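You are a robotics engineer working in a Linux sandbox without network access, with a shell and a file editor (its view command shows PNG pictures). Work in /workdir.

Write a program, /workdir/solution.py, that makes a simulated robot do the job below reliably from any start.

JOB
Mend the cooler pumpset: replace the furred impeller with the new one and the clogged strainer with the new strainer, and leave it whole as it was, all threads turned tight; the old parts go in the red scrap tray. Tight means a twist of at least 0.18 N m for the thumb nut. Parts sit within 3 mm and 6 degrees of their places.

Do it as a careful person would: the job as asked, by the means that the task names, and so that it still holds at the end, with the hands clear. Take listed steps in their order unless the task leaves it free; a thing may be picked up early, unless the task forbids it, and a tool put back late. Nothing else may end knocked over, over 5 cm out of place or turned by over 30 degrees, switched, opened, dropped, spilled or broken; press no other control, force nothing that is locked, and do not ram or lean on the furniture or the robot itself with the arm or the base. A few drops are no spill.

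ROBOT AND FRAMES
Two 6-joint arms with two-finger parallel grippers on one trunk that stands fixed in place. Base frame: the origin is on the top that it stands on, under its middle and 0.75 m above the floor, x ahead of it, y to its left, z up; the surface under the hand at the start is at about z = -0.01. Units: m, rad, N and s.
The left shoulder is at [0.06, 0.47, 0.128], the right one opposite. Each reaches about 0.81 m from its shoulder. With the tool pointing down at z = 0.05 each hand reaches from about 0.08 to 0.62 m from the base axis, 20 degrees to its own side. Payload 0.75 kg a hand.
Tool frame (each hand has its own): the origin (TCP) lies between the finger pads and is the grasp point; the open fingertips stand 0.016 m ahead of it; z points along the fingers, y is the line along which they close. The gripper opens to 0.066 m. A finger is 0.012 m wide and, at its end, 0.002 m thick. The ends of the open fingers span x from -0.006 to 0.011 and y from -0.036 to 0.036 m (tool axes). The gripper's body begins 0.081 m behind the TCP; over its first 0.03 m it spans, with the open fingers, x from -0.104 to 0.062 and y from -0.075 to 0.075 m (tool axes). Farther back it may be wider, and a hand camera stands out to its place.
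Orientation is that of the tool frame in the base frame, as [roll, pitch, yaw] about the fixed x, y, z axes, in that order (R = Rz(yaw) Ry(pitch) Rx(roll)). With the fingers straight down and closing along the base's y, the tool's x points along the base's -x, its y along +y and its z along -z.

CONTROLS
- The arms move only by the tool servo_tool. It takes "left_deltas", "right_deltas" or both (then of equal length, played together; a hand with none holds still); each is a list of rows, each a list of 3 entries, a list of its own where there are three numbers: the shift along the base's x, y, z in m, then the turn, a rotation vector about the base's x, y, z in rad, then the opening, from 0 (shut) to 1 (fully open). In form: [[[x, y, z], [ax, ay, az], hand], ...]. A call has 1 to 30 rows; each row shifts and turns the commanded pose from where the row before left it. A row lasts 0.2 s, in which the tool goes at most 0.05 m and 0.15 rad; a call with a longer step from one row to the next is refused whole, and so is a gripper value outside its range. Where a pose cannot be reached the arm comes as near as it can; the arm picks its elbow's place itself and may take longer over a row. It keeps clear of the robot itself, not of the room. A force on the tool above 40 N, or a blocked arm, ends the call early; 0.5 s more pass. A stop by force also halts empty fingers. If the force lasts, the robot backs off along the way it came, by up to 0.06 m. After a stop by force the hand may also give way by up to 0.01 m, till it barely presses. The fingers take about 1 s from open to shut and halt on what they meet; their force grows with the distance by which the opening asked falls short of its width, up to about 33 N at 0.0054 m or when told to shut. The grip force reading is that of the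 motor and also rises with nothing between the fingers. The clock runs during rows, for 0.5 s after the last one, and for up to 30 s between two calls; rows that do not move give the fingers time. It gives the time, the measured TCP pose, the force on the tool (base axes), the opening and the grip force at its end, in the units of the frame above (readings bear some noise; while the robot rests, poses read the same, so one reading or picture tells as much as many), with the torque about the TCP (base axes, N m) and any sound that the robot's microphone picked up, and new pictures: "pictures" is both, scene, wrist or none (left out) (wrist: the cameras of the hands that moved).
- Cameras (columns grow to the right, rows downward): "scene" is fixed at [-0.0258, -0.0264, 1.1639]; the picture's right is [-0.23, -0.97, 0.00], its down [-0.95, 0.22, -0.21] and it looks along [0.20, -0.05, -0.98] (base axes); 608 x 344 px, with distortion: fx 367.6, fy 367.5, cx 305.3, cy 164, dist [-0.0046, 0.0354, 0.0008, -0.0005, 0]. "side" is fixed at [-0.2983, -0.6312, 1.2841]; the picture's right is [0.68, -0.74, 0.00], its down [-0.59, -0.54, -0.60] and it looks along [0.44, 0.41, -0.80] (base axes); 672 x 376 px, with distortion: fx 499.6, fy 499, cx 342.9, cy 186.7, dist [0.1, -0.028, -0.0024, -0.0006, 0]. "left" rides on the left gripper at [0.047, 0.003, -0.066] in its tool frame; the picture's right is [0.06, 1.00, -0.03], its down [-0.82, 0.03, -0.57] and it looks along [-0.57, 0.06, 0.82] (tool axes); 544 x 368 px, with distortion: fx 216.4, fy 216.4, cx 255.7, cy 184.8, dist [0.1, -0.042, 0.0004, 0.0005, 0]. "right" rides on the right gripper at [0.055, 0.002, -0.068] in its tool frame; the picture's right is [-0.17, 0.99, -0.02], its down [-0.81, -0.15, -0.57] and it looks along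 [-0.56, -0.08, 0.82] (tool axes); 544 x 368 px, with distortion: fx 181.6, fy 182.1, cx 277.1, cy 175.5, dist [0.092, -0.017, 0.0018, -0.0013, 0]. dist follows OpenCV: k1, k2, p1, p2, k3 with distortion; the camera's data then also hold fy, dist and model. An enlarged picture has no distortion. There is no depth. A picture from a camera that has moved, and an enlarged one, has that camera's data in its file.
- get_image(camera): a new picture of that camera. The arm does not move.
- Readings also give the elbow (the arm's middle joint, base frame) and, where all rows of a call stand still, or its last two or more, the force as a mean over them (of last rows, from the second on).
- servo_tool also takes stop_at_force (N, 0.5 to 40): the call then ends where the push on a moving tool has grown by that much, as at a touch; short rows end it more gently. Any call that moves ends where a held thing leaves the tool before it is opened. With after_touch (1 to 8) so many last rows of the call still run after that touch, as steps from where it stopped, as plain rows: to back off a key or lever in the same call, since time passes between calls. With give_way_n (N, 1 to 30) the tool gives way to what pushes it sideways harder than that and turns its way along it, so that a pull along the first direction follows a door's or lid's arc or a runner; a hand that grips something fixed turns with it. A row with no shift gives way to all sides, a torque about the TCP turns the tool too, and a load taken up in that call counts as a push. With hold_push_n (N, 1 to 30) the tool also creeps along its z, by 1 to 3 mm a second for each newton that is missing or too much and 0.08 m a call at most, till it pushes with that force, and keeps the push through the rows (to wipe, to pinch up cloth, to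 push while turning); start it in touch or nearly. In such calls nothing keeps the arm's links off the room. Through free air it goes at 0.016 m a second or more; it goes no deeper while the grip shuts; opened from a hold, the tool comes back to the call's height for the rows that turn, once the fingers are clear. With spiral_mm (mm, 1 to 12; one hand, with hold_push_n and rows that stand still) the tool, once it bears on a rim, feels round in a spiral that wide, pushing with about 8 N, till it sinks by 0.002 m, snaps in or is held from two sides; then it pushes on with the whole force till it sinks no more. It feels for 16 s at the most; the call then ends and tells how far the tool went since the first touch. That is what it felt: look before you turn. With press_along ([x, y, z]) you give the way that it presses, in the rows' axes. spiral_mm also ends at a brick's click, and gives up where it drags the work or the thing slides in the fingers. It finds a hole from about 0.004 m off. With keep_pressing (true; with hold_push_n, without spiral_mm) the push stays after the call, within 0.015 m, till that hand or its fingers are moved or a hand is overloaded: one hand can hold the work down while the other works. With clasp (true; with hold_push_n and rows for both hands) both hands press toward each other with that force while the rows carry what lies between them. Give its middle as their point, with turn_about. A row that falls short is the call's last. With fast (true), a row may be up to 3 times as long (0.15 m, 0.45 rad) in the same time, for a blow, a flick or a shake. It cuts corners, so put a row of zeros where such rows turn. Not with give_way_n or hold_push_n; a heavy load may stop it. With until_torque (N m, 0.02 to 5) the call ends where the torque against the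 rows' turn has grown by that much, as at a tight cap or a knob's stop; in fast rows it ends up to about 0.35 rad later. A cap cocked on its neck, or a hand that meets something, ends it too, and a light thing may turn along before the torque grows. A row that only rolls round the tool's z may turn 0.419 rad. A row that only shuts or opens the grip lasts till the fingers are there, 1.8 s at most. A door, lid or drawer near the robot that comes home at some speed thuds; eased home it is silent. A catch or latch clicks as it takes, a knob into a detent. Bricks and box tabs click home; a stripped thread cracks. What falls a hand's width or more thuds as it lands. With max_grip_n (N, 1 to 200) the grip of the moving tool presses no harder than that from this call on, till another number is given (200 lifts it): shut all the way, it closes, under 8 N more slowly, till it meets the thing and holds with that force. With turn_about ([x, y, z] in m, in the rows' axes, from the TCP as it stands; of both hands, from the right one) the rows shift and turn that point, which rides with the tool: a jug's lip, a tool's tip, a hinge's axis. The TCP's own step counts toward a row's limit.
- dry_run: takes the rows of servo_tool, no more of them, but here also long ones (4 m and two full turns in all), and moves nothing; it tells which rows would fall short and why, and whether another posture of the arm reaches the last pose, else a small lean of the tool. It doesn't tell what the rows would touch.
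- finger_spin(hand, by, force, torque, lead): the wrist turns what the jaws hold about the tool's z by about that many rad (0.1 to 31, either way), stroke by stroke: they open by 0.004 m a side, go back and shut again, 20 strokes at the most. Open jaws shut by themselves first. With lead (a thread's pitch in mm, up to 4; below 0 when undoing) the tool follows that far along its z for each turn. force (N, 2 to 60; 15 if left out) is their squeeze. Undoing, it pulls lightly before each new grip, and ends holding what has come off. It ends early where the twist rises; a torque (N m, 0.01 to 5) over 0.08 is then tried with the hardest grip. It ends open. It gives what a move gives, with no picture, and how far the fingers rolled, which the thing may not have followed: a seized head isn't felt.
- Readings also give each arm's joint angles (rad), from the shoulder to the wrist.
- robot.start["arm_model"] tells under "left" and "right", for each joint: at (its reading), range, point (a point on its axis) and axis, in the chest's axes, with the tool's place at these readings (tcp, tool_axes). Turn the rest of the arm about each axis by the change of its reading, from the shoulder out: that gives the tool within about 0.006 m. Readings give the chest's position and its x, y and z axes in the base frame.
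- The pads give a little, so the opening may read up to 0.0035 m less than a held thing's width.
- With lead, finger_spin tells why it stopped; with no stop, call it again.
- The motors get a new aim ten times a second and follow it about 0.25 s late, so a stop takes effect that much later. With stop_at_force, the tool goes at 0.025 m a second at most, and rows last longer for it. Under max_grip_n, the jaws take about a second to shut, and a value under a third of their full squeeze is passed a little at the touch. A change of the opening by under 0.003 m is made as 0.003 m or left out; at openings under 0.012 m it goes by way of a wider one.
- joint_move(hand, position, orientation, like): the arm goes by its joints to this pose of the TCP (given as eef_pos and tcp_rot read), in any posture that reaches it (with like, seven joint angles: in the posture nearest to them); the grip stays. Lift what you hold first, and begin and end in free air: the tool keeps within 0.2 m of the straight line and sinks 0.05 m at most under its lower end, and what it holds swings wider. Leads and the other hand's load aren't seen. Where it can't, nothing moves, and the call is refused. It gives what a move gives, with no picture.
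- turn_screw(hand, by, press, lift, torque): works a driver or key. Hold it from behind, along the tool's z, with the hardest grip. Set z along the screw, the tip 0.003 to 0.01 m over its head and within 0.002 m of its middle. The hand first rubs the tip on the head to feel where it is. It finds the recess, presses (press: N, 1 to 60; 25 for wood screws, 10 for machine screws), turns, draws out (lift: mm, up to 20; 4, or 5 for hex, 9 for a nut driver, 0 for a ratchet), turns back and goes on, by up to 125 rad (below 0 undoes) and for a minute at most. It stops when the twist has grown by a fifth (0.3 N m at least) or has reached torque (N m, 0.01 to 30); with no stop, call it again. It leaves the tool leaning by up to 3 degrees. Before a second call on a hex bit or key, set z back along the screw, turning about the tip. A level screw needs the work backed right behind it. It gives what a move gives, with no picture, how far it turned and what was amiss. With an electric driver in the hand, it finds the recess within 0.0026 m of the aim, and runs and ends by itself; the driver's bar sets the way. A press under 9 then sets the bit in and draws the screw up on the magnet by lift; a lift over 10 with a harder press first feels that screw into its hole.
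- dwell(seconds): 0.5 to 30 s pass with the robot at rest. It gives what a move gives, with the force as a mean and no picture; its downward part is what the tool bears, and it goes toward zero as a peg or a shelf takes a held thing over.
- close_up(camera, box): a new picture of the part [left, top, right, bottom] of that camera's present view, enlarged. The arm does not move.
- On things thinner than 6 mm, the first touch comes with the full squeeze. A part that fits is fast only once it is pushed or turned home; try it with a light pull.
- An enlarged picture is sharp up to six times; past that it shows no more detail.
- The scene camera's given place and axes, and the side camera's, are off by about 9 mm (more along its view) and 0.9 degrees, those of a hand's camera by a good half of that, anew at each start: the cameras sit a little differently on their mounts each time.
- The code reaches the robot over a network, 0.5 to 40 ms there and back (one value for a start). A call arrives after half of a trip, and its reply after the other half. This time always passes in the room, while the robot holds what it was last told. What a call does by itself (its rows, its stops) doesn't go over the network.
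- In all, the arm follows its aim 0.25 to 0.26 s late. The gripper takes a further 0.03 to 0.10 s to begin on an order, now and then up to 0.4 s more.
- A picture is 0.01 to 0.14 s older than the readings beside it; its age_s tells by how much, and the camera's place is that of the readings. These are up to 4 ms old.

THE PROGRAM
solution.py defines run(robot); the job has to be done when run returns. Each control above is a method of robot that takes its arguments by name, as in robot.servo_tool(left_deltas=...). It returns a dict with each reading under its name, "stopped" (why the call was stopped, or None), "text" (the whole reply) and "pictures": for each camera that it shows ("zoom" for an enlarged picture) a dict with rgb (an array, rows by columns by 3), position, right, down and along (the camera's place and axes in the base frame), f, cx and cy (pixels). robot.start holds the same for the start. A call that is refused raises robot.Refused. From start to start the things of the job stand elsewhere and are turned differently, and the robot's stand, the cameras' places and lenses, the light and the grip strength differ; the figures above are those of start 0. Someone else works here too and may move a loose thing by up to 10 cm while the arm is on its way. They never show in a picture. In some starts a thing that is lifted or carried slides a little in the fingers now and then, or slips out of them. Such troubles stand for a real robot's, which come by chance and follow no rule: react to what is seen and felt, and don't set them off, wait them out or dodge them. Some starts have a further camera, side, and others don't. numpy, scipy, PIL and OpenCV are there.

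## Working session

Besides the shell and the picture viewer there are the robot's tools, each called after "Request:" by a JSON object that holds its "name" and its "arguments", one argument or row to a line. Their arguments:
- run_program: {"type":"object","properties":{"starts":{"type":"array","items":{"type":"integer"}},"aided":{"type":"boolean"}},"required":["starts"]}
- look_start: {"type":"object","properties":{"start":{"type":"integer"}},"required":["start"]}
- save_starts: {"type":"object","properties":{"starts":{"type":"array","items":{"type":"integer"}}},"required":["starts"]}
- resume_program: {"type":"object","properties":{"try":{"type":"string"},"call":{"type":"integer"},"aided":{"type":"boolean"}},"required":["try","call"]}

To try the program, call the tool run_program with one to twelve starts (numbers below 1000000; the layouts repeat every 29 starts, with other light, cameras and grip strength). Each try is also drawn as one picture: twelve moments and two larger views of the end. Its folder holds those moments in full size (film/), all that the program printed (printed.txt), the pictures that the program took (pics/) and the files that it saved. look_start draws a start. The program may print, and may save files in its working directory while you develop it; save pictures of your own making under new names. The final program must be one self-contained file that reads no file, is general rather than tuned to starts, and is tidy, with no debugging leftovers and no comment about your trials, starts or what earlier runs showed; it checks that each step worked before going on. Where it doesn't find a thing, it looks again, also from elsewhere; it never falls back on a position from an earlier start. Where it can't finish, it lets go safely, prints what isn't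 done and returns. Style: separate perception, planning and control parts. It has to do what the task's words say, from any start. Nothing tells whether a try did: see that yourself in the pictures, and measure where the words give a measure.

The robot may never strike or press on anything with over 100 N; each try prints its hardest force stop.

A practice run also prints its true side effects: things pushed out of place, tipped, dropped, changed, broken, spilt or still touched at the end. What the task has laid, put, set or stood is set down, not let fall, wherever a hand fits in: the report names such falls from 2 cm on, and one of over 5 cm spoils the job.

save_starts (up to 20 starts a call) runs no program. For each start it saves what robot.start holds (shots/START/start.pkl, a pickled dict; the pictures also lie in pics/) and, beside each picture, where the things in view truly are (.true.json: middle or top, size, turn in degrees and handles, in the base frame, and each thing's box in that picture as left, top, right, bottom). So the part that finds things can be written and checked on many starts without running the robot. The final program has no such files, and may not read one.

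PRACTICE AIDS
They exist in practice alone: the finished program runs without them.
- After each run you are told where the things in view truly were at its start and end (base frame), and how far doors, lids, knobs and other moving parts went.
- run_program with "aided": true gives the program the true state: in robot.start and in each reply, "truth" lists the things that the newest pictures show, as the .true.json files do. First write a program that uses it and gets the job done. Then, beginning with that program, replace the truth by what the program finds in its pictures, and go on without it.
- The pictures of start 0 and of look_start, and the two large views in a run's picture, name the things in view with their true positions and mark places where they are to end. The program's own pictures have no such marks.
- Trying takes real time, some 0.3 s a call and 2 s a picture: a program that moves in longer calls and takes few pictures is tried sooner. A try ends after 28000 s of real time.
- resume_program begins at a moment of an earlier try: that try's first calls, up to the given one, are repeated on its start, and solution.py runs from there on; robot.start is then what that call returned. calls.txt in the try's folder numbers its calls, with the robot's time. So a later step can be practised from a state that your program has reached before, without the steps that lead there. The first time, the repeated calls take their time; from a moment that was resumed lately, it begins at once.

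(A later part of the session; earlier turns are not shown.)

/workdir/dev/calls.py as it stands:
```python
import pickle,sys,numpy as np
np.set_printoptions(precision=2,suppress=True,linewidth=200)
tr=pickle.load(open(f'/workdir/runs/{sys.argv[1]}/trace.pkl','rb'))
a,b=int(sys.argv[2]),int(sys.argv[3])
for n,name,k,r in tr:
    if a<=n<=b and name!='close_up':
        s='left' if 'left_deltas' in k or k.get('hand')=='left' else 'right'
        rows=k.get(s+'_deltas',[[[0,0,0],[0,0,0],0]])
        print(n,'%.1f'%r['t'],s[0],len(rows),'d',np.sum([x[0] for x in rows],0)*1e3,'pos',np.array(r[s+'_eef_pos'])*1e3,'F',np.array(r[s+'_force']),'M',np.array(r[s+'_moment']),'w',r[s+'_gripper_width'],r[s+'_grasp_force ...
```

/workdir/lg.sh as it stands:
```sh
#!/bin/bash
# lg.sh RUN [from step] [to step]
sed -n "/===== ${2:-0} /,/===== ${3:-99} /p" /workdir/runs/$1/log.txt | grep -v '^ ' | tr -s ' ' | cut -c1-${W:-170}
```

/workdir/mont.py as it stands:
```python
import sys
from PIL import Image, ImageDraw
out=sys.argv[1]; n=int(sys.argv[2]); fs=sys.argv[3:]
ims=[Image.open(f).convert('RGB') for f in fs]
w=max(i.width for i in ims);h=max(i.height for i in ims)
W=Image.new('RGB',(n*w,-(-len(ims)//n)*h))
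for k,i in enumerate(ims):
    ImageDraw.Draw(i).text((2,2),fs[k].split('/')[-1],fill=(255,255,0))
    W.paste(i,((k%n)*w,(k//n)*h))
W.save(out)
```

Request:
{"name": "run_program", "arguments": {
  "starts": [14,43,41,34,37,59,66,31,33,36,39,42]
}}

```text
start 14: the program ran to its end; ended at 575 s after 409 calls; force stops 0; side effects: wp strainer old was dropped, not set down; picture: runs/031_start14/film.png
truly, at the start (base frame, m): new impeller middle [0.243, -0.177, 0.013], turned 111.0 degrees; pump cover middle [0.329, -0.075, 0.137], turned -90.0 degrees; new strainer middle [0.383, -0.244, 0.015], turned 79.0 degrees; thumb nut middle [0.329, -0.024, 0.162], turned 115.0 degrees; thumb nut middle [0.33, -0.126, 0.162], turned 145.0 degrees; clogged strainer middle [0.329, -0.075, 0.15], turned -90.0 degrees; red scrap tray top [0.196, 0.243, 0.001], turned -116.0 degrees; red scrap tray middle [0.196, 0.243, 0.012], turned -116.0 degrees; peg block middle [0.285, -0.493, 0.019], turned -84.0 degrees; cooler pumpset leaflet middle [0.661, -0.284, 0.13], turned -89.0 degrees
truly, at the end (base frame, m): new impeller middle [0.243, -0.177, 0.013], turned 111.0 degrees; pump cover middle [0.099, -0.159, 0.006], turned 32.0 degrees; new strainer middle [0.383, -0.244, 0.015], turned 79.0 degrees; thumb nut middle [0.155, 0.03, 0.008], turned 48.0 degrees; thumb nut middle [0.275, -0.282, 0.021], turned -11.0 degrees; furred impeller middle [0.329, -0.075, 0.126], turned -90.0 degrees; clogged strainer middle [0.097, -0.093, 0.015], turned 156.0 degrees; red scrap tray top [0.196, 0.243, 0.001], turned -116.0 degrees; peg block middle [0.285, -0.493, 0.019], turned -84.0 degrees; red scrap tray middle [0.196, 0.243, 0.012], turned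 -116.0 degrees
Trying to scrap the clogged strainer: the pump is not where it should be.
Trying to scrap the clogged strainer: the pump is not where it should be.
Trying to scrap the clogged strainer: the clogged strainer slipped from the fingers.
Trying to scrap the clogged strainer: the pump is not where it should be.
Trying to scrap the clogged strainer: the clogged strainer is not seen on the pump.
Trying to scrap the clogged strainer: the clogged strainer is not seen on the pump.
GAVE UP 3

start 43: the program ran to its end; ended at 581 s after 423 calls; force stops 0; side effects: none; picture: runs/031_start43/film.png
truly, at the start (base frame, m): new impeller middle [0.243, -0.177, 0.013], turned 111.0 degrees; pump cover middle [0.329, -0.075, 0.137], turned -90.0 degrees; new strainer middle [0.383, -0.244, 0.015], turned 79.0 degrees; thumb nut middle [0.329, -0.024, 0.162], turned 115.0 degrees; thumb nut middle [0.33, -0.126, 0.162], turned 145.0 degrees; clogged strainer middle [0.329, -0.075, 0.15], turned -90.0 degrees; red scrap tray top [0.196, 0.243, 0.001], turned -116.0 degrees; red scrap tray middle [0.196, 0.243, 0.012], turned -116.0 degrees; peg block middle [0.285, -0.493, 0.019], turned -84.0 degrees; cooler pumpset leaflet middle [0.661, -0.284, 0.13], turned -89.0 degrees
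truly, at the end (base frame, m): new impeller middle [0.243, -0.177, 0.013], turned 111.0 degrees; pump cover middle [0.205, 0.225, 0.01], turned 28.0 degrees; new strainer middle [0.383, -0.244, 0.015], turned 79.0 degrees; thumb nut middle [0.169, 0.011, 0.021], turned 84.0 degrees; thumb nut middle [0.275, -0.281, 0.021], turned 28.0 degrees; furred impeller middle [0.329, -0.075, 0.126], turned -90.0 degrees; clogged strainer middle [0.205, 0.225, 0.022], turned 28.0 degrees; red scrap tray top [0.196, 0.242, 0.001], turned -116.0 degrees; peg block middle [0.285, -0.493, 0.019], turned -84.0 degrees; red scrap tray middle [0.196, 0.242, 0.012], turned -116.0 degrees
Trying to take off the cover: the cover is not seen on the pump.
Trying to take off the cover: the cover is not seen on the pump.
Trying to take off the cover: the cover is not seen on the pump.
Trying to take off the cover: the cover is not seen on the pump.
Trying to take off the cover: the cover is not seen on the pump.
Trying to take off the cover: the cover is not seen on the pump.
GAVE UP 4

start 41: the program ran to its end; ended at 1208 s after 932 calls; force stops 0; side effects: none; picture: runs/031_start41/film.png
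truly, at the start (base frame, m): new impeller middle [0.205, -0.264, 0.013], turned 68.0 degrees; pump cover middle [0.306, -0.098, 0.149], turned -84.0 degrees; new strainer middle [0.44, -0.041, 0.015], turned 63.0 degrees; thumb nut middle [0.3, -0.042, 0.176], turned 85.0 degrees; thumb nut middle [0.312, -0.154, 0.174], turned -84.0 degrees; clogged strainer middle [0.306, -0.098, 0.163], turned -84.0 degrees; red scrap tray top [0.161, 0.242, 0.001], turned -91.0 degrees; peg block middle [0.268, -0.501, 0.02], turned -82.0 degrees; red scrap tray middle [0.161, 0.242, 0.012], turned -91.0 degrees; cooler pumpset leaflet middle [0.632, -0.359, 0.131], turned -82.0 degrees
truly, at the end (base frame, m): new impeller middle [0.306, -0.098, 0.137], turned 160.0 degrees; pump cover middle [0.306, -0.098, 0.149], turned -84.0 degrees; new strainer middle [0.306, -0.098, 0.163], turned 96.0 degrees; thumb nut middle [0.3, -0.042, 0.174], turned -99.0 degrees; thumb nut middle [0.312, -0.154, 0.174], turned 17.0 degrees; furred impeller middle [0.194, 0.287, 0.017], turned -136.0 degrees; clogged strainer middle [0.153, 0.222, 0.02], turned -51.0 degrees; red scrap tray top [0.161, 0.241, 0.001], turned -91.0 degrees; peg block middle [0.268, -0.501, 0.02], turned -82.0 degrees; red scrap tray middle [0.161, 0.241, 0.012], turned -91.0 degrees; cooler pumpset leaflet middle [0.632, -0.359, 0.131], turned -82.0 degrees
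Trying to scrap the clogged strainer: the clogged strainer is not seen on the pump.
Trying to fit the new impeller: the new impeller has been moved.
ALL DONE

start 34: the program ran to its end; ended at 1290 s after 1079 calls; force stops 1, the hardest at 40 N; side effects: none; picture: runs/031_start34/film.png
truly, at the start (base frame, m): new impeller middle [0.132, -0.076, 0.008], turned 109.0 degrees; pump cover middle [0.333, 0.021, 0.141], turned -89.0 degrees; new strainer middle [0.34, -0.209, 0.01], turned -144.0 degrees; thumb nut middle [0.333, 0.075, 0.166], turned -101.0 degrees; thumb nut middle [0.334, -0.034, 0.166], turned -58.0 degrees; clogged strainer middle [0.333, 0.021, 0.154], turned -89.0 degrees; red scrap tray top [0.467, 0.234, -0.004], turned -62.0 degrees; red scrap tray middle [0.467, 0.234, 0.007], turned -62.0 degrees; peg block middle [0.222, -0.35, 0.006], turned -79.0 degrees
truly, at the end (base frame, m): new impeller middle [0.333, 0.021, 0.129], turned -150.0 degrees; pump cover middle [0.334, 0.021, 0.141], turned -89.0 degrees; new strainer middle [0.333, 0.021, 0.154], turned 91.0 degrees; thumb nut middle [0.333, 0.075, 0.165], turned -73.0 degrees; thumb nut middle [0.334, -0.034, 0.165], turned -25.0 degrees; furred impeller middle [0.467, 0.292, 0.012], turned -152.0 degrees; clogged strainer middle [0.463, 0.216, 0.014], turned 158.0 degrees; red scrap tray top [0.467, 0.234, -0.004], turned -62.0 degrees; peg block middle [0.222, -0.35, 0.006], turned -79.0 degrees; cooler pumpset leaflet middle [0.633, -0.305, 0.126], turned -85.0 degrees; red scrap tray middle [0.467, 0.234, 0.007], turned -62.0 degrees
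ALL DONE

start 37: the program ran to its end; ended at 1260 s after 998 calls; force stops 2, the hardest at 40 N; side effects: none; picture: runs/031_start37/film.png
truly, at the start (base frame, m): new impeller middle [0.428, -0.045, 0.007], turned -128.0 degrees; pump cover middle [0.311, 0.053, 0.125], turned -83.0 degrees; new strainer middle [0.395, -0.255, 0.009], turned 138.0 degrees; thumb nut middle [0.305, 0.101, 0.148], turned 45.0 degrees; thumb nut middle [0.317, 0.004, 0.148], turned -55.0 degrees; clogged strainer middle [0.311, 0.053, 0.137], turned -83.0 degrees; red scrap tray top [0.246, 0.404, -0.003], turned -88.0 degrees; red scrap tray middle [0.246, 0.404, 0.007], turned -88.0 degrees; peg block middle [0.258, -0.34, 0.013], turned -94.0 degrees; cooler pumpset leaflet middle [0.64, -0.101, 0.136], turned -80.0 degrees
truly, at the end (base frame, m): new impeller middle [0.311, 0.052, 0.115], turned 157.0 degrees; pump cover middle [0.312, 0.053, 0.125], turned -83.0 degrees; new strainer middle [0.311, 0.051, 0.137], turned 97.0 degrees; thumb nut middle [0.305, 0.101, 0.147], turned -99.0 degrees; thumb nut middle [0.317, 0.004, 0.147], turned -99.0 degrees; furred impeller middle [0.214, 0.452, 0.011], turned 142.0 degrees; clogged strainer middle [0.26, 0.391, 0.013], turned 55.0 degrees; red scrap tray top [0.247, 0.404, -0.003], turned -88.0 degrees; red scrap tray middle [0.247, 0.404, 0.007], turned -88.0 degrees; peg block middle [0.258, -0.34, 0.013], turned -94.0 degrees
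ALL DONE

start 59: the program ran to its end; ended at 1134 s after 873 calls; force stops 0; side effects: none; picture: runs/031_start59/film.png
truly, at the start (base frame, m): new impeller middle [0.251, -0.337, 0.008], turned 153.0 degrees; pump cover middle [0.338, -0.091, 0.126], turned -85.0 degrees; new strainer middle [0.457, -0.371, 0.01], turned 160.0 degrees; thumb nut middle [0.333, -0.043, 0.147], turned -85.0 degrees; thumb nut middle [0.342, -0.139, 0.149], turned -44.0 degrees; clogged strainer middle [0.338, -0.091, 0.137], turned -85.0 degrees; red scrap tray top [0.197, 0.176, -0.002], turned -86.0 degrees; peg block middle [0.303, -0.511, 0.015], turned -117.0 degrees; cooler pumpset leaflet middle [0.684, -0.342, 0.133], turned -84.0 degrees; red scrap tray middle [0.197, 0.176, 0.009], turned -86.0 degrees
truly, at the end (base frame, m): new impeller middle [0.338, -0.09, 0.115], turned 34.0 degrees; pump cover middle [0.338, -0.091, 0.126], turned -85.0 degrees; new strainer middle [0.337, -0.092, 0.137], turned -85.0 degrees; thumb nut middle [0.333, -0.043, 0.147], turned -85.0 degrees; thumb nut middle [0.342, -0.139, 0.147], turned -166.0 degrees; furred impeller middle [0.155, 0.116, 0.012], turned -179.0 degrees; clogged strainer middle [0.19, 0.154, 0.014], turned -44.0 degrees; red scrap tray top [0.197, 0.176, -0.002], turned -86.0 degrees; peg block middle [0.303, -0.511, 0.015], turned -117.0 degrees; red scrap tray middle [0.197, 0.176, 0.009], turned -86.0 degrees
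ALL DONE

start 66: the program ran to its end; ended at 1307 s after 999 calls; force stops 1, the hardest at 40 N; side effects: none; picture: runs/031_start66/film.png
truly, at the start (base frame, m): new impeller middle [0.428, -0.045, 0.007], turned -128.0 degrees; pump cover middle [0.311, 0.053, 0.125], turned -83.0 degrees; new strainer middle [0.395, -0.255, 0.009], turned 138.0 degrees; thumb nut middle [0.305, 0.101, 0.148], turned 45.0 degrees; thumb nut middle [0.317, 0.004, 0.148], turned -55.0 degrees; clogged strainer middle [0.311, 0.053, 0.137], turned -83.0 degrees; red scrap tray top [0.246, 0.404, -0.003], turned -88.0 degrees; red scrap tray middle [0.246, 0.404, 0.007], turned -88.0 degrees; peg block middle [0.258, -0.34, 0.013], turned -94.0 degrees; cooler pumpset leaflet middle [0.64, -0.101, 0.136], turned -80.0 degrees
truly, at the end (base frame, m): new impeller middle [0.311, 0.052, 0.115], turned 157.0 degrees; pump cover middle [0.31, 0.053, 0.125], turned -83.0 degrees; new strainer middle [0.31, 0.053, 0.137], turned 97.0 degrees; thumb nut middle [0.305, 0.101, 0.147], turned 158.0 degrees; thumb nut middle [0.317, 0.004, 0.147], turned 93.0 degrees; furred impeller middle [0.218, 0.448, 0.011], turned 134.0 degrees; clogged strainer middle [0.259, 0.387, 0.013], turned 53.0 degrees; red scrap tray top [0.247, 0.403, -0.003], turned -88.0 degrees; red scrap tray middle [0.247, 0.403, 0.007], turned -88.0 degrees; peg block middle [0.258, -0.34, 0.013], turned -94.0 degrees
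ALL DONE

start 31: the program ran to its end; ended at 1321 s after 1019 calls; force stops 0; side effects: none; picture: runs/031_start31/film.png
truly, at the start (base frame, m): new impeller middle [0.197, -0.135, 0.005], turned -90.0 degrees; pump cover middle [0.326, 0.003, 0.124], turned -86.0 degrees; new strainer middle [0.324, -0.233, 0.007], turned 114.0 degrees; thumb nut middle [0.322, 0.052, 0.147], turned -28.0 degrees; thumb nut middle [0.329, -0.046, 0.145], turned -86.0 degrees; clogged strainer middle [0.326, 0.003, 0.136], turned -86.0 degrees; red scrap tray top [0.333, 0.223, -0.005], turned -94.0 degrees; red scrap tray middle [0.333, 0.223, 0.006], turned -94.0 degrees; peg block middle [0.24, -0.383, 0.003], turned -123.0 degrees; cooler pumpset leaflet middle [0.593, -0.338, 0.125], turned -99.0 degrees
truly, at the end (base frame, m): new impeller middle [0.325, 0.003, 0.113], turned -85.0 degrees; pump cover middle [0.325, 0.004, 0.124], turned -85.0 degrees; new strainer middle [0.325, 0.003, 0.136], turned -85.0 degrees; thumb nut middle [0.322, 0.052, 0.146], turned 151.0 degrees; thumb nut middle [0.329, -0.046, 0.146], turned -58.0 degrees; furred impeller middle [0.367, 0.269, 0.009], turned 176.0 degrees; clogged strainer middle [0.323, 0.208, 0.011], turned 126.0 degrees; red scrap tray top [0.333, 0.223, -0.005], turned -94.0 degrees; peg block middle [0.24, -0.383, 0.003], turned -123.0 degrees; red scrap tray middle [0.333, 0.223, 0.006], turned -94.0 degrees; cooler pumpset leaflet middle [0.593, -0.338, 0.125], turned -99.0 degrees
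Trying to fit the new impeller: the new impeller is not where it was.
ALL DONE

start 33: the program ran to its end; ended at 1187 s after 891 calls; force stops 0; side effects: none; picture: runs/031_start33/film.png
truly, at the start (base frame, m): new impeller middle [0.177, -0.091, 0.012], turned -132.0 degrees; pump cover middle [0.289, -0.069, 0.144], turned -86.0 degrees; new strainer middle [0.1, -0.269, 0.014], turned -107.0 degrees; thumb nut middle [0.285, -0.015, 0.17], turned 90.0 degrees; thumb nut middle [0.293, -0.123, 0.168], turned -86.0 degrees; clogged strainer middle [0.289, -0.069, 0.157], turned -86.0 degrees; red scrap tray top [0.37, 0.226, 0.0], turned -118.0 degrees; cooler pumpset leaflet middle [0.583, -0.198, 0.119], turned -70.0 degrees; peg block middle [0.324, -0.446, 0.019], turned -117.0 degrees; red scrap tray middle [0.37, 0.226, 0.011], turned -118.0 degrees
truly, at the end (base frame, m): new impeller middle [0.289, -0.069, 0.132], turned 93.0 degrees; pump cover middle [0.288, -0.069, 0.144], turned -86.0 degrees; new strainer middle [0.289, -0.068, 0.157], turned -86.0 degrees; thumb nut middle [0.285, -0.015, 0.168], turned -8.0 degrees; thumb nut middle [0.293, -0.123, 0.168], turned -109.0 degrees; furred impeller middle [0.391, 0.168, 0.016], turned 157.0 degrees; clogged strainer middle [0.368, 0.245, 0.018], turned -155.0 degrees; red scrap tray top [0.37, 0.226, 0.0], turned -118.0 degrees; peg block middle [0.324, -0.446, 0.019], turned -117.0 degrees; red scrap tray middle [0.37, 0.226, 0.011], turned -118.0 degrees
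ALL DONE

start 36: the program ran to its end; ended at 1045 s after 809 calls; force stops 0; side effects: none; picture: runs/031_start36/film.png
truly, at the start (base frame, m): new impeller middle [0.337, -0.232, 0.005], turned -178.0 degrees; pump cover middle [0.329, -0.028, 0.131], turned -96.0 degrees; new strainer middle [0.214, -0.142, 0.007], turned 22.0 degrees; thumb nut middle [0.334, 0.024, 0.154], turned -96.0 degrees; thumb nut middle [0.324, -0.079, 0.154], turned -96.0 degrees; clogged strainer middle [0.329, -0.028, 0.144], turned -96.0 degrees; red scrap tray top [0.202, 0.235, -0.006], turned -110.0 degrees; red scrap tray middle [0.202, 0.235, 0.006], turned -110.0 degrees; cooler pumpset leaflet middle [0.587, -0.246, 0.122], turned -98.0 degrees; peg block middle [0.228, -0.449, 0.003], turned -142.0 degrees
truly, at the end (base frame, m): new impeller middle [0.329, -0.028, 0.12], turned -96.0 degrees; pump cover middle [0.329, -0.028, 0.131], turned -96.0 degrees; new strainer middle [0.33, -0.028, 0.144], turned 84.0 degrees; thumb nut middle [0.334, 0.024, 0.154], turned 34.0 degrees; thumb nut middle [0.324, -0.079, 0.154], turned 144.0 degrees; furred impeller middle [0.16, 0.206, 0.01], turned -66.0 degrees; clogged strainer middle [0.217, 0.246, 0.012], turned 108.0 degrees; red scrap tray top [0.202, 0.235, -0.006], turned -110.0 degrees; peg block middle [0.228, -0.449, 0.003], turned -142.0 degrees; red scrap tray middle [0.202, 0.235, 0.006], turned -110.0 degrees
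ALL DONE

start 39: the program ran to its end; ended at 194 s after 114 calls; force stops 0; side effects: none; picture: runs/031_start39/film.png
truly, at the start (base frame, m): new impeller middle [0.178, -0.09, 0.01], turned 68.0 degrees; pump cover middle [0.305, -0.113, 0.141], turned -93.0 degrees; new strainer middle [0.345, -0.352, 0.012], turned -176.0 degrees; thumb nut middle [0.308, -0.059, 0.166], turned -37.0 degrees; thumb nut middle [0.302, -0.167, 0.165], turned 112.0 degrees; clogged strainer middle [0.305, -0.113, 0.154], turned -93.0 degrees; red scrap tray top [0.376, 0.182, -0.002], turned -88.0 degrees; peg block middle [0.25, -0.449, 0.008], turned -44.0 degrees; red scrap tray middle [0.376, 0.182, 0.01], turned -88.0 degrees; cooler pumpset leaflet middle [0.62, -0.376, 0.134], turned -92.0 degrees
truly, at the end (base frame, m): new impeller middle [0.178, -0.09, 0.01], turned 68.0 degrees; pump cover middle [0.305, -0.113, 0.141], turned -93.0 degrees; new strainer middle [0.345, -0.352, 0.012], turned -176.0 degrees; thumb nut middle [0.308, -0.059, 0.166], turned -37.0 degrees; thumb nut middle [0.302, -0.167, 0.165], turned 112.0 degrees; clogged strainer middle [0.305, -0.113, 0.154], turned -93.0 degrees; red scrap tray top [0.376, 0.182, -0.002], turned -88.0 degrees; peg block middle [0.25, -0.449, 0.008], turned -44.0 degrees; cooler pumpset leaflet middle [0.62, -0.376, 0.134], turned -92.0 degrees; red scrap tray middle [0.376, 0.182, 0.01], turned -88.0 degrees
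Trying to look over the bench: the pump is not where it should be.
Trying to look over the bench: the pump is not where it should be.
Trying to look over the bench: the pump is not where it should be.
Trying to look over the bench: the pump is not where it should be.
Trying to look over the bench: the pump is not where it should be.
Trying to look over the bench: the pump is not where it should be.
GAVE UP 0

start 42: the program ran to its end; ended at 836 s after 645 calls; force stops 2, the hardest at 40 N; side effects: none; picture: runs/031_start42/film.png
truly, at the start (base frame, m): new impeller middle [0.272, 0.009, 0.013], turned 11.0 degrees; pump cover middle [0.178, 0.066, 0.146], turned -92.0 degrees; new strainer middle [0.267, -0.2, 0.015], turned 146.0 degrees; thumb nut middle [0.179, 0.121, 0.17], turned -92.0 degrees; thumb nut middle [0.176, 0.011, 0.171], turned -7.0 degrees; clogged strainer middle [0.178, 0.066, 0.159], turned -92.0 degrees; red scrap tray top [0.325, 0.27, 0.001], turned -143.0 degrees; red scrap tray middle [0.325, 0.27, 0.011], turned -143.0 degrees; cooler pumpset leaflet middle [0.462, -0.237, 0.123], turned -93.0 degrees; peg block middle [0.058, -0.316, 0.01], turned -145.0 degrees
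truly, at the end (base frame, m): new impeller middle [0.365, -0.052, 0.013], turned -35.0 degrees; pump cover middle [0.532, 0.385, 0.006], turned -44.0 degrees; new strainer middle [0.267, -0.2, 0.015], turned 146.0 degrees; thumb nut middle [0.375, 0.065, 0.022], turned -137.0 degrees; thumb nut middle [0.028, 0.187, 0.022], turned 10.0 degrees; furred impeller middle [0.388, 0.269, 0.017], turned -53.0 degrees; clogged strainer middle [0.304, 0.267, 0.019], turned -105.0 degrees; red scrap tray top [0.325, 0.269, 0.001], turned -143.0 degrees; red scrap tray middle [0.325, 0.269, 0.011], turned -143.0 degrees; cooler pumpset leaflet middle [0.462, -0.237, 0.123], turned -94.0 degrees; peg block middle [0.058, -0.316, 0.01], turned -145.0 degrees
Trying to fit the new impeller: the left arm was stopped on its way.
Trying to get clear: the left arm was stopped on its way.
Trying to get clear: the new impeller slipped from the fingers.
Trying to fit the new impeller: the new impeller is out of reach.
Trying to fit the new impeller: the new impeller is out of reach.
Trying to fit the new impeller: the new impeller is out of reach.
FAILED 6 fit the new impeller RuntimeError('too many troubles')
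```

```bash
cd /workdir; for s in 43 14; do echo == $s; W=170 ./lg.sh 031_start$s 3 4 | grep -v "spot_part" | awk '/ roll /{printf "%s ", $8; next} {print}' | head -48; done
```

```text
== 43
[181 275] ===== 3 scrap the clogged strainer
[184 282] plan clogged strainer left cost 9.9 slant 24 to tray [0.21 0.23] yaw -155
[188 292] watch_mounted 0.88 0.69 rise -0.70 [-0.83 -0.64 0. -0.08 -0.21 -0.01] tool [ 1.6 6.24 77.8 ] [ 0.13 -22.87] w 0.066
[191 295] watch_mounted 0.68 0.72 rise -0.61 [-0.67 -0.5 -0. -0.27 0.16 -0.04] tool [ 4.4 7.75 53.12] [ -0.03 -23.2 ] w 0.066
[196 300] close_on 49.5 of 54.1 hold [-6.32 0.85 28.45] [23.16 -0.24]
[200 304] feed left -3.9 F [-9.4 17.9 -8.2] err [ 0. -0.3 -3.94 0.06 -0.06 -0.38]
[203 307] feed left -0.6 F [-9.8 17.9 -8.5] err [ 0.2 -0.9 -0.58 0.11 -0. -0.29]
0.08 0.49 0.80 1.15 1.36 1.60 1.30 1.27 [212 317] wring False F [-4. 2.2 -4.8]
[213 317] watch_held 0.66 0.80 hold [-6.26 0.32 28.11] [23.78 -0.71] rel [-0.57 4. 15.29] tilt [-3.08 1.42] yaw -0.9
[213 317] brightness 113 n 930
[213 317] brightness 127 n 4
-0.47 [218 321] feed left -0.1 F [-9.1 15.7 -9.5] err [-0.2 0. -0.05 0. 0. 0. ]
-0.00 0.23 0.72 1.19 1.46 1.25 1.22 1.13 [227 331] wring False F [ 7.7 -19.2 5.1]
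[228 331] watch_held 0.70 0.81 hold [-8.7 0.34 27.36] [24.24 -0.53] rel [-1.14 5.58 14.99] tilt [-5.11 2.21] yaw -1.2
[228 331] brightness 110 n 930
[228 331] brightness 79 n 4
-0.45 [233 336] feed left -1.4 F [-9.2 15.2 -9. ] err [ 0.2 -0.3 -1.35 -0.07 -0.1 -0.36]
0.00 0.01 0.08 0.13 0.20 0.06 0.06 0.03 [242 346] wring True F [ 9.4 -16.4 5.6]
[243 346] watch_held 0.83 0.74 hold [-7.35 0.07 27.86] [23.73 0.52] rel [ 0.01 1.19 20.15] tilt [-7.52 2.15] yaw -10.7
[243 346] brightness 118 n 930
[243 346] brightness 64 n 94
-0.05 [251 353] feed left 1.2 F [ 11.8 -21. 10. ] err [ 0.4 -0.1 -1.22 0.54 0.34 -0.27]
0.02 0.00 0.00 0.13 0.16 0.15 0.31 0.07 [260 364] wring True F [-6.1 11.5 -8.7]
[261 364] watch_held 0.70 0.77 hold [-7.69 0. 27.55] [25.02 0.66] rel [-3.82 -0.48 19.86] tilt [-7.94 0.47] yaw -9.8
[261 364] brightness 119 n 930
[261 364] brightness 49 n 92
-0.00 [270 372] feed left 0.5 F [ 11.5 -19.8 11. ] err [ 0.2 0.4 -0.52 0.58 0.07 -0.22]
0.08 0.17 0.12 0.21 0.21 -0.01 0.05 0.05 [279 382] wring True F [ 5.1 -10. 1.8]
[280 382] watch_held 0.71 0.78 hold [-7.99 -0.06 27.34] [26. 0.75] rel [-3.13 -2.25 19.68] tilt [-8.38 0.16] yaw -9.2
[280 382] brightness 113 n 930
[280 382] brightness 43 n 87
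-0.13 [287 388] feed left 2.3 F [ 10.7 -19.9 10.1] err [ 0.2 0.8 -2.32 0.82 0.2 -0.35]
0.08 0.10 0.04 0.05 0.11 0.04 0.04 0.03 [296 398] wring True F [ 3.6 -8. 1.6]
[297 398] watch_held 0.70 0.79 hold [-8.1 0.01 27.38] [26.31 0.67] rel [-6.32 -4.02 19.54] tilt [-8.88 0.61] yaw -9.9
[297 398] brightness 122 n 930
[297 398] brightness 45 n 100
-0.03 [304 405] feed left 2.6 F [ 10. -17. 11.] err [-0.2 0.4 -2.62 0.82 0.2 -0.3 ]
0.09 0.02 0.08 0.03 0.05 0.18 0.09 0.09 [313 414] wring True F [ 9.3 -20.5 8.4]
[314 414] watch_held 0.70 0.79 hold [-8.39 -0.05 27.04] [27.25 0.78] rel [-7.87 -8.77 19.83] tilt [-9.11 -0.06] yaw -8.9
[314 414] brightness 125 n 930
[314 414] brightness 70 n 68
-0.11 [321 421] feed left 2.3 F [ 10.1 -17.6 9.4] err [ 0.1 0.6 -2.32 0.54 0.27 -0.21]
0.02 0.10 0.10 0.07 0.10 0.11 0.11 0.12 [330 431] wring True F [-6.5 5.5 -5.9]
[331 431] watch_held 0.61 0.82 hold [-8.33 -0.07 27.05] [27.04 0.56] rel [-14.16 -9.72 18.4 ] tilt [-8.97 0.89] yaw -9.0
[331 431] brightness 121 n 930
[331 431] brightness 84 n 119
[333 433] feed left 2.1 F [-3.8 8.3 -8.6] err [-0.4 -0.5 2.1 -0.2 -0.05 -0.41]
[334 434] heave left -4.9 F [ 1.7 -2.5 -5. ] wound [ 0.45 -16.02 -6.74 -0.59 -0.47 0.87]
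== 14
[195 287] ===== 3 scrap the clogged strainer
[198 294] plan clogged strainer left cost 10.1 slant -24 to tray [0.2 0.26] yaw 25
[202 302] !! TROUBLE the pump is not where it should be ['take_off', 'go_over', 'watch_mounted', 'watch_pump', 'watch_pump']
[210 317] plan clogged strainer left cost 10.1 slant -24 to tray [0.2 0.26] yaw 25
[214 325] !! TROUBLE the pump is not where it should be ['take_off', 'go_over', 'watch_mounted', 'watch_pump', 'watch_pump']
[222 339] plan clogged strainer left cost 9.9 slant -24 to tray [0.2 0.26] yaw 25
[226 347] watch_mounted 0.62 0.70 rise 0.03 [ 0.16 -0.89 0. 0.36 -0.38 -4.35] tool [ 2.28 4.46 77.23] [ -0.1 -23.55] w 0.0661
[229 352] watch_mounted 0.82 0.66 rise 1.80 [ 0.49 -0.9 0. 3.81 -0.01 0.92] tool [ 2.74 3.98 56.1 ] [ -0.52 -20.04] w 0.0661
[236 362] close_on 50.0 of 53.3 hold [10.68 0.64 27.54] [-23.23 0.15]
[239 364] feed left 0.7 F [-10.1 18.7 -7.3] err [ 0.4 -0.7 0.75 -0.17 0. -0.4 ]
[243 368] feed left 6.5 F [-10.3 20.1 -8.5] err [ 0.5 -1. 6.51 -0.17 0. -0.4 ]
-0.30 -0.73 -1.15 -1.52 -1.25 -1.16 -1.18 -1.16 [252 378] wring False F [ 4.7 -2.7 4. ]
[253 378] watch_held 0.58 0.58 hold [ 6.5 0.14 27.63] [-23.07 -1.3 ] rel [-0.07 -1.5 6.19] tilt [ 1.94 -3.13] yaw 10.6
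[253 378] brightness 86 n 930
[253 378] brightness 73 n 66
0.50 [257 382] feed left 0.6 F [-9.2 18.9 -8.7] err [ 0.3 -0.4 0.63 -0.23 -0.01 -0.17]
-0.16 -0.54 -0.90 -1.09 -1.06 -1.02 -1.13 -1.16 [266 392] wring False F [ 0.8 4.5 -2. ]
[268 392] watch_held 0.51 0.54 hold [ 2.35 -0.21 29.09] [-23.55 -2.32] rel [-0.31 1.85 6.53] tilt [1.9 2.96] yaw 14.6
[268 392] brightness 90 n 930
[268 392] brightness 87 n 44
0.50 [272 399] feed left -0.4 F [-10.7 20.1 -8.4] err [ 0.2 -0.4 -0.37 0. 0. -0.11]
-0.04 -0.37 -0.79 -0.86 -0.96 -1.15 -0.29 -0.42 [281 410] wring False F [ 6.8 -8. 9. ]
[282 410] watch_held 0.52 0.53 hold [-1.18 -0.06 30.84] [-23.85 -0.86] rel [-0.35 1.24 3.09] tilt [4.6 3.31] yaw 16.8
[282 410] brightness 91 n 930
[282 410] brightness 82 n 82
1.06 [285 413] feed left 1.1 F [-11.3 20.5 -9.5] err [-0.2 -0.7 1.13 -0.16 -0.12 -0.48]
0.03 -0.06 0.00 -0.22 -0.34 -0.31 -0.40 -0.48 [294 424] wring False F [-4.3 10.7 2.8]
[296 424] watch_held 0.54 0.49 hold [-7.34 0.69 30.59] [-19.84 -1.14] rel [ 0.4 2.47 -0.34] tilt [4.73 4.05] yaw 18.5
[296 424] brightness 103 n 930
[296 424] brightness 88 n 110
-0.00 [299 431] feed left 2.4 F [-12.1 27.3 -8.5] err [ 0.3 -7. 2.43 -1.95 -0.55 -0.53]
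[300 432] !! servo_tool ['stopped in row 1 (left hand): the held thing left the tool; the commanded pose is now the measured one']
[300 432] !! TROUBLE the clogged strainer slipped from the fingers ['move', 'take_off', 'part_from_cover', 'relax', 'send']
[308 444] plan clogged strainer left cost 10.1 slant -24 to tray [0.2 0.26] yaw 25
[312 453] watch_mounted 0.54 0.66 rise -3.46 [ 0.07 0.02 0. -7.32 -1.78 2.04] tool [-0.75 -1.82 83.87] [ 4.37 -30.33] w 0.0661
[315 457] watch_mounted 0.62 0.63 rise -3.64 [ 0.04 -0.32 0. -2.38 0.22 0.03] tool [ 2.35 -1.04 54.28] [ 2.55 -24.13] w 0.0661
[321 466] close_on 50.8 of 53.3 hold [10.1 1.79 25.82] [-23.27 -0.41]
[326 471] feed left -2.3 F [-13.5 23.3 -8.3] err [ 0.1 -0.4 -2.27 -0.11 0.02 0.29]
[334 478] feed left -3.6 F [-15.7 23.2 -9.4] err [-0.8 0.4 -3.6 -0.23 0.03 0.29]
-0.02 -0.00 -0.05 -0.04 -0.02 -0.02 -0.05 -0.04 [343 488] wring True F [-6.4 11.6 -8. ]
[344 488] watch_held 0.60 0.65 hold [10.53 0.01 29.06] [-22.76 -0.01] rel [-0.96 -0.86 22.78] tilt [5.45 1.89] yaw 16.1
[344 488] brightness 87 n 930
[344 488] brightness 40 n 60
0.06 [346 490] feed left 7.4 F [ 9.8 -16.2 3.7] err [-0.3 0.4 -7.37 0.34 0.32 0.31]
-0.03 -0.08 -0.03 -0.05 -0.05 -0.04 -0.04 -0.03 [355 500] wring True F [ 6.7 -11.2 3.4]
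[356 500] watch_held 0.66 0.64 hold [10.56 0.05 28.98] [-22.85 0.34] rel [-0.28 -2.47 35.94] tilt [5.22 1.73] yaw 15.0
[356 500] brightness 82 n 930
[356 500] brightness 44 n 48
```

```bash
cd /workdir && python3 dev/calls.py 031_start43 196 243 | tr -s ' ' | awk '{print $1, $0}' | sed 's/.*pos \[ *\([^]]*\)\].*/\1/' | tr '\n' '|'; python3 mont.py /tmp/m.png 3 runs/031_start43/v0{213,228,243}.jpg runs/031_start14/v0{202,229,253}.jpg;  for s in 41 34 37 59 66 31 33 36 42; do echo; echo == $s; W=170 ./lg.sh 031_start$s 3 4 | grep "roll\|wring\|plan\|bright\|rel " | awk '/ roll /{printf "%s ", $8; next} /wring/{printf "%s ", $4; next} /bright/{printf "b%s/%s ", $4,$6; next} /rel/{sub(/.*rel/,"");printf "%s\n",$0;next} {print}' | head -7; done
```

```text
330.5 -68.8 153.6|330.5 -68.5 154.7|330.5 -68.6 157.6|330.5 -68.3 158.3|330.5 -68.5 166.5|330.4 -68.3 166.5|330.2 -68.5 168.2|330.3 -67.9 169.9|330.3 -67.6 170.1|330. -67.7 170.1|329.8 -67.8 170.1|329.7 -68.1 169.7|329.7 -68.2 169.6|329.6 -68. 169.4|329.6 -67.7 169.5|329.4 -68.4 169.7|329. -68.7 169.9|329.5 -68.3 169.9|329.5 -68.3 169.9|329.5 -68.3 169.9|329.5 -68.3 170. |329.7 -68.3 171.2|329.6 -68.3 171.3|329.5 -68.3 170.3|329.3 -68.4 170.3|329.3 -68.4 170.3|329.3 -68.3 170.6|329.3 -68.5 170.7|328.8 -69.5 171.2|328.5 -69.9 171.4|328.2 -70.8 171.5|329.5 -69.5 171. |329.5 -69.5 171.2|329.6 -69.4 171.5|329.6 -69.4 171.6|329.3 -69.2 173.6|329.3 -68.9 173.4|329.3 -68.9 173.4|329.1 -69. 173.4|328.5 -70.1 173.3|326.5 -70.9 173.6|325.3 -70.9 173.2|326.6 -70.2 175.1|327.3 -69.8 175. |328.2 -70.5 175.4|
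== 41
[231 354] plan clogged strainer left cost 17.4 slant -24 to tray [0.15 0.22] yaw -37
[244 376] plan clogged strainer left cost 17.7 slant -24 to tray [0.15 0.22] yaw -37
0.05 0.03 0.01 0.02 0.07 0.05 0.06 0.01 True  [ 3.61 1.01 21.04] tilt [-4.8 -0.99] yaw -11.5
b69/930 b125/58  [ 3.71 1.11 39.34] tilt [-5.95 0.81] yaw -12.1

== 34
[202 312] plan clogged strainer left cost 0.4 slant 0 to tray [0.46 0.21] yaw -23
0.12 0.38 0.98 1.21 1.48 1.61 1.43 1.59 False  [0.45 0.52 4.59] tilt [2.02 1.54] yaw -1.8
b114/930 b0/0 -0.49 0.04 0.27 0.67 1.20 1.66 1.45 1.62 0.08 False  [-0.15 0.49 1.25] tilt [1.7 2.04] yaw -1.1
b110/930 b0/0 -0.60 0.04 0.34 0.67 1.21 1.62 1.51 1.73 1.98 False  [0.03 0.59 2.05] tilt [1. 1.87] yaw -1.3
b107/930 b0/0 -0.54 0.01 0.30 0.63 1.14 1.57 1.47 1.67 2.04 False  [-0.03 0.48 7.27] tilt [1.73 0.71] yaw -1.2
b111/930 b0/0 -0.51 0.06 0.35 0.62 1.21 1.61 1.44 1.66 2.00 False  [0.27 0.24 9.88] tilt [-0.76 -0.4 ] yaw -1.3
b110/930 b125/16 -0.51 -0.01 0.28 0.76 1.17 1.62 1.48 1.67 0.09 False  [ 0.41 0.58 10.91] tilt [-0.69 -1.03] yaw -1.4

== 37
[227 354] plan clogged strainer left cost 0.2 slant 0 to tray [0.26 0.39] yaw 83
0.03 0.07 0.07 -0.04 0.05 0.07 0.05 0.03 True  [ 1.06 -0.46 19.13] tilt [-0.96 0.19] yaw -13.4
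b97/930 b111/148  [ 1.23 0.02 36.08] tilt [-0.67 0.18] yaw -13.4

== 59
[241 363] plan clogged strainer left cost 10.1 slant -24 to tray [0.19 0.15] yaw -34
-0.07 -0.08 -0.02 -0.07 -0.05 -0.05 -0.04 -0.04 True  [-2.3 -1.72 17.73] tilt [6.12 1.99] yaw 15.1
b89/930 b94/133  [-2.4 -1.06 31.29] tilt [6.74 1.47] yaw 15.8

== 66
[249 383] plan clogged strainer left cost 0.3 slant 0 to tray [0.25 0.39] yaw 82
0.17 0.70 1.07 1.33 1.28 1.25 1.31 1.20 False  [-1.15 -0.59 8.7 ] tilt [-1.04 0.29] yaw -1.0
b101/930 b30/20 -0.57 0.08 0.25 0.77 1.13 1.24 1.18 1.20 1.19 False  [-0.11 -0.37 10.42] tilt [ 2.2 -0.72] yaw -1.0
b112/930 b39/74 -0.55 0.09 0.29 0.76 1.15 1.24 1.19 1.14 1.31 False  [ 0.03 2.63 12.1 ] tilt [0.04 1.1 ] yaw -1.1
b107/930 b38/36 -0.47 0.05 0.20 0.63 1.02 1.12 0.34 0.32 0.40 False  [ 6.72 0.36 13.81] tilt [-0.92 -1.1 ] yaw -8.8
b104/930 b117/212 -0.17 0.03 0.05 0.16 0.10 0.18 0.23 0.30 0.04 True  [-0.74 -2.59 16.05] tilt [ 0.1 -0.52] yaw -9.5
b111/930 b121/147  [-0.06 -3.52 35.81] tilt [-0.1 -0.16] yaw -9.3

== 31
[248 380] plan clogged strainer left cost 1.2 slant 0 to tray [0.32 0.21] yaw 4
-0.04 -0.30 -0.60 -0.54 -0.47 -0.27 -0.31 -0.54 False  [0.81 0.01 4.05] tilt [0.21 0.76] yaw 3.4
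b71/930 b33/14 1.55 -0.04 -0.08 -0.25 -0.61 -0.69 -1.00 -1.19 -1.38 False  [0.28 0.45 0.45] tilt [ 0.59 -0.18] yaw 1.0
b69/930 b0/0 1.61 -0.03 -0.14 -0.36 -0.62 -0.73 -0.90 -1.21 -1.39 False  [0.3 0.38 0.2 ] tilt [ 0.78 -0.22] yaw 0.9
b70/930 b0/0 1.64 -0.09 -0.12 -0.36 -0.63 -0.63 -0.94 -1.15 -1.35 False  [0.06 0.31 0.31] tilt [ 0.86 -0.04] yaw 1.0
b68/930 b50/10 1.20 -0.10 -0.29 -0.35 -0.25 -0.58 -0.76 -0.96 -1.15 False  [0.22 0.32 0.54] tilt [0.99 0.08] yaw 0.9
b69/930 b0/0 1.18 -0.09 -0.20 -0.45 -0.34 -0.57 -0.77 -0.93 -1.03 False  [0.11 0.38 0.43] tilt [1.13 0.19] yaw 0.9

== 33
[216 342] plan clogged strainer left cost 8.5 slant 24 to tray [0.37 0.25] yaw 69
-0.05 -0.10 -0.17 -0.24 -0.28 -0.32 -0.37 -0.43 False  [ 8.6 1.37 18.53] tilt [2.49 4.24] yaw 12.0
b70/930 b106/71 0.03 -0.05 -0.05 -0.02 -0.04 -0.09 -0.02 -0.01 0.02 True  [-1.35 -1.93 24.75] tilt [4.54 5.87] yaw 14.3
b69/930 b108/12  [-1.7 -2.25 38.29] tilt [4.97 6.18] yaw 14.6

== 36
[206 319] plan clogged strainer left cost 2.1 slant 12 to tray [0.22 0.24] yaw -12
-0.06 -0.16 -0.22 -0.21 -0.26 -0.32 -0.38 -0.40 False  [ 7.95 2.26 17.95] tilt [-0.41 2.57] yaw 11.5
b90/930 b145/72 0.04 -0.02 -0.02 -0.03 -0.05 -0.05 -0.02 -0.08 -0.07 True  [ 1.55 -0.47 19.39] tilt [0.72 3.16] yaw 12.4
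b92/930 b132/28  [-0.1 -1.03 33.95] tilt [0.97 3.22] yaw 12.1

== 42
[232 351] plan clogged strainer left cost 0.0 slant 0 to tray [0.31 0.27] yaw -1
0.14 0.47 0.99 1.45 1.42 1.60 1.86 0.09 False  [0.28 0.47 9.67] tilt [ 0.06 -0.39] yaw -1.1
b109/918 b147/70 -0.22 0.16 0.38 0.72 1.27 1.53 1.82 0.08 False  [ 0.19 0.42 10.71] tilt [ 0.21 -0.2 ] yaw -1.1
b102/918 b136/70 -0.25 0.02 0.36 0.77 1.18 1.52 1.76 0.04 False  [ 0.25 0.58 12.98] tilt [ 0.52 -0.05] yaw -1.1
b112/918 b137/94 -0.24 0.11 0.26 0.79 1.14 1.53 1.74 0.05 False  [ 0.31 0.59 14.03] tilt [0.86 0.07] yaw -1.1
b118/918 b135/98 -0.21 0.02 0.22 0.42 0.75 0.35 0.44 0.01 0.05 True  [ 0.37 3.37 16.88] tilt [ 1.48 -0.31] yaw -12.3
b112/914 b135/132  [ 1.29 5.66 32.34] tilt [ 1.85 -0.72] yaw -12.1
```

View /tmp/m.png

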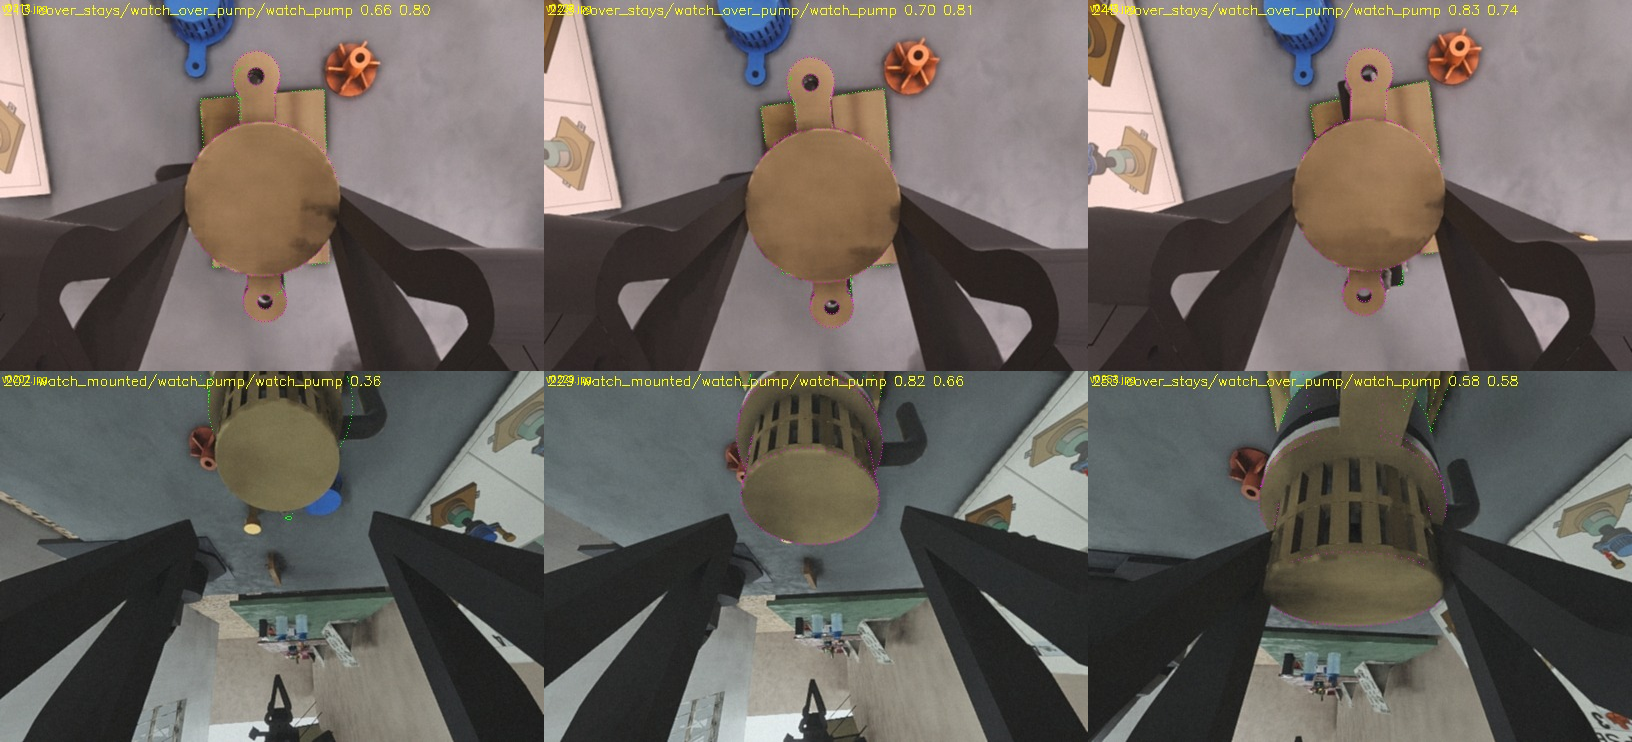

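```bash
cd /workdir && for s in 34 31 66 42; do echo == $s; W=110 ./lg.sh 031_start$s 3 4 | grep "close_on\|feed\|heave" | head -5; a=$(./lg.sh 031_start$s 3 4 | grep close_on | head -1 | sed 's/\[\([0-9]*\).*/\1/'); python3 dev/calls.py 031_start$s $a $((a+16)) | tr -s ' ' | sed 's/.* d \[ *\([^]]*\)\] pos \[ *\([^]]*\)\] F \[ *\([^]]*\)\].*/\1 \2 \3/' | awk '{printf "d%s z%s F%s| ", $3,$6,$9}'; echo; done
```

```text
== 34
[211 329] close_on 52.7 of 56.6 hold [ 3.25 -0.74 25.42] [-0.24 0.23]
[215 333] feed left 0.7 F [-8.6 14.1 -8.3] err [ 0. -0.5 0.71 0.18 -0.1 -0.23]
[218 335] feed left 6.7 F [-8.7 15.3 -8.6] err [-0.1 -0.7 6.69 0.18 -0.1 -0.29]
[231 348] feed left 2.0 F [-3.6 4.4 -4. ] err [-0.2 0.1 2.01 0.12 -0.11 -0.11]
[245 362] feed left -0.4 F [-10.5 18. -9. ] err [ 0. 0.2 -0.39 -0.06 0.17 -0. ]
d0. z163.5 F4.1| d-5.47 z163.7 F-1.7| d2.32 z164.8 F-2.9| d2.29 z167.6 F-8.9| d2.27 z171.4 F-8.3| d-2.1 z171.4 F1.9| d0.84 z172.2 F-7.7| d0.84 z172.5 F-8.6| d4.02 z166.6 F6.| d-0.02 z168. F-9.7| d-0.02 z168. F-7.4| d-0.02 z168.1 F-5.3| d-0.02 z168.2 F-7.2| d-0.01 z168.2 F1.| d-0.01 z168.2 F-0.2| d-0.02 z168.2 F-0.4| d-0. z168.2 F0.2| 
== 31
[258 401] close_on 49.2 of 50.9 hold [ 3.4 -1.23 26.21] [0.08 0. ]
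[261 404] feed left 3.9 F [-8.5 16.7 -8.4] err [0.2 0.2 3.86 0.03 0.05 0.17]
[262 405] heave left -0.9 F [ -6.7 13.4 -10.5] wound [ 1.61 -6.67 -33.13 -1.49 7.62 4.46]
[267 410] feed left 3.9 F [-10.7 19.7 -8.3] err [0.6 0.2 3.92 0.26 0.26 0.64]
[282 424] feed left 1.2 F [-7.8 14.2 -8.3] err [ 0.2 0. 1.17 -0. 0. -0.4 ]
d0. z146.9 F2.2| d-5.05 z147. F-1.9| d2.2 z147.9 F-3.1| d2.15 z150.7 F-8.4| d19.73 z155.5 F-10.5| d-19.31 z155.8 F3.7| d0.8 z155.7 F0.5| d0.8 z155.8 F-3.8| d0.78 z155.8 F-3.7| d0.78 z157. F-8.3| d4.55 z151.8 F5.4| d-0.02 z150.3 F6.1| d-0.04 z150.3 F0.6| d-0.04 z150.3 F0.9| d-0.03 z150.3 F-3.1| d-0.03 z150.3 F-3.9| d-0.04 z150.2 F5.7| 
== 66
[258 397] close_on 47.8 of 50.6 hold [ 2.6 0.96 29.7 ] [0.01 0.09]
[262 400] feed left -1.3 F [-4. 7.7 -8.7] err [ 0.1 -0.1 -1.28 -0.05 -0.03 -0.11]
[265 403] feed left 4.4 F [-4.8 10.2 -9. ] err [-0.2 0.3 4.45 0. -0. -0.11]
[281 419] feed left -1.9 F [-6.9 13. -7.9] err [ 0.1 0.2 -1.93 0. -0. -0.06]
[295 433] feed left 0.2 F [-6.8 11.1 -7.6] err [-0.3 0.2 0.17 0. 0. 0. ]
d0. z149.5 F0.9| d6.56 z151.8 F-8.| d2.62 z154.5 F-8.1| d2.6 z155.7 F-6.3| d2.61 z158.5 F-8.7| d-1.75 z158.5 F-0.6| d0.86 z158.5 F-3.| d0.86 z159.1 F-9.| d-5.01 z157.9 F-2.3| d0.01 z157.9 F-3.2| d0. z157.9 F-4.1| d0. z157.9 F3.2| d0. z157.8 F6.3| d0.01 z157.8 F0.7| d0.01 z157.8 F3.8| d0.01 z158. F5.7| d0.01 z158. F1.9| 
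== 42
[242 366] close_on 53.3 of 57.2 hold [ 1.83 0.72 29.66] [-0.13 -0.38]
[247 370] feed left -1.6 F [-0.8 1.6 -8.6] err [ 0.6 -0.9 -1.6 -0.65 0.01 -0.18]
[252 375] feed left 5.7 F [-0.5 0. -6.7] err [ 0.4 -0.4 5.66 -0.42 0.05 -0.18]
[264 386] feed left 0.3 F [-2.4 5.9 -9.3] err [ 0.3 -0.2 0.32 -0.22 -0.09 -0. ]
[277 399] feed left -0.6 F [-2.2 5.7 -8.4] err [ 0. -0.5 -0.58 -0.15 -0.14 -0. ]
d0. z166.6 F0.8| d8.22 z167.7 F-7.8| d2.7 z169.2 F-8.7| d2.69 z172.2 F-9.1| d2.68 z173.6 F-9.6| d2.68 z176.9 F-8.6| d-3.43 z177. F2.4| d0.85 z177. F-0.5| d0.85 z177. F-5.1| d0.85 z177. F-4.1| d0.85 z176.8 F-6.7| d-9.68 z176.6 F4.4| d-0.01 z176.6 F2.2| d-0. z176.6 F4.4| d-0. z176.5 F6.6| d-0. z176.5 F5.| d-0. z176.7 F4.5| 
```

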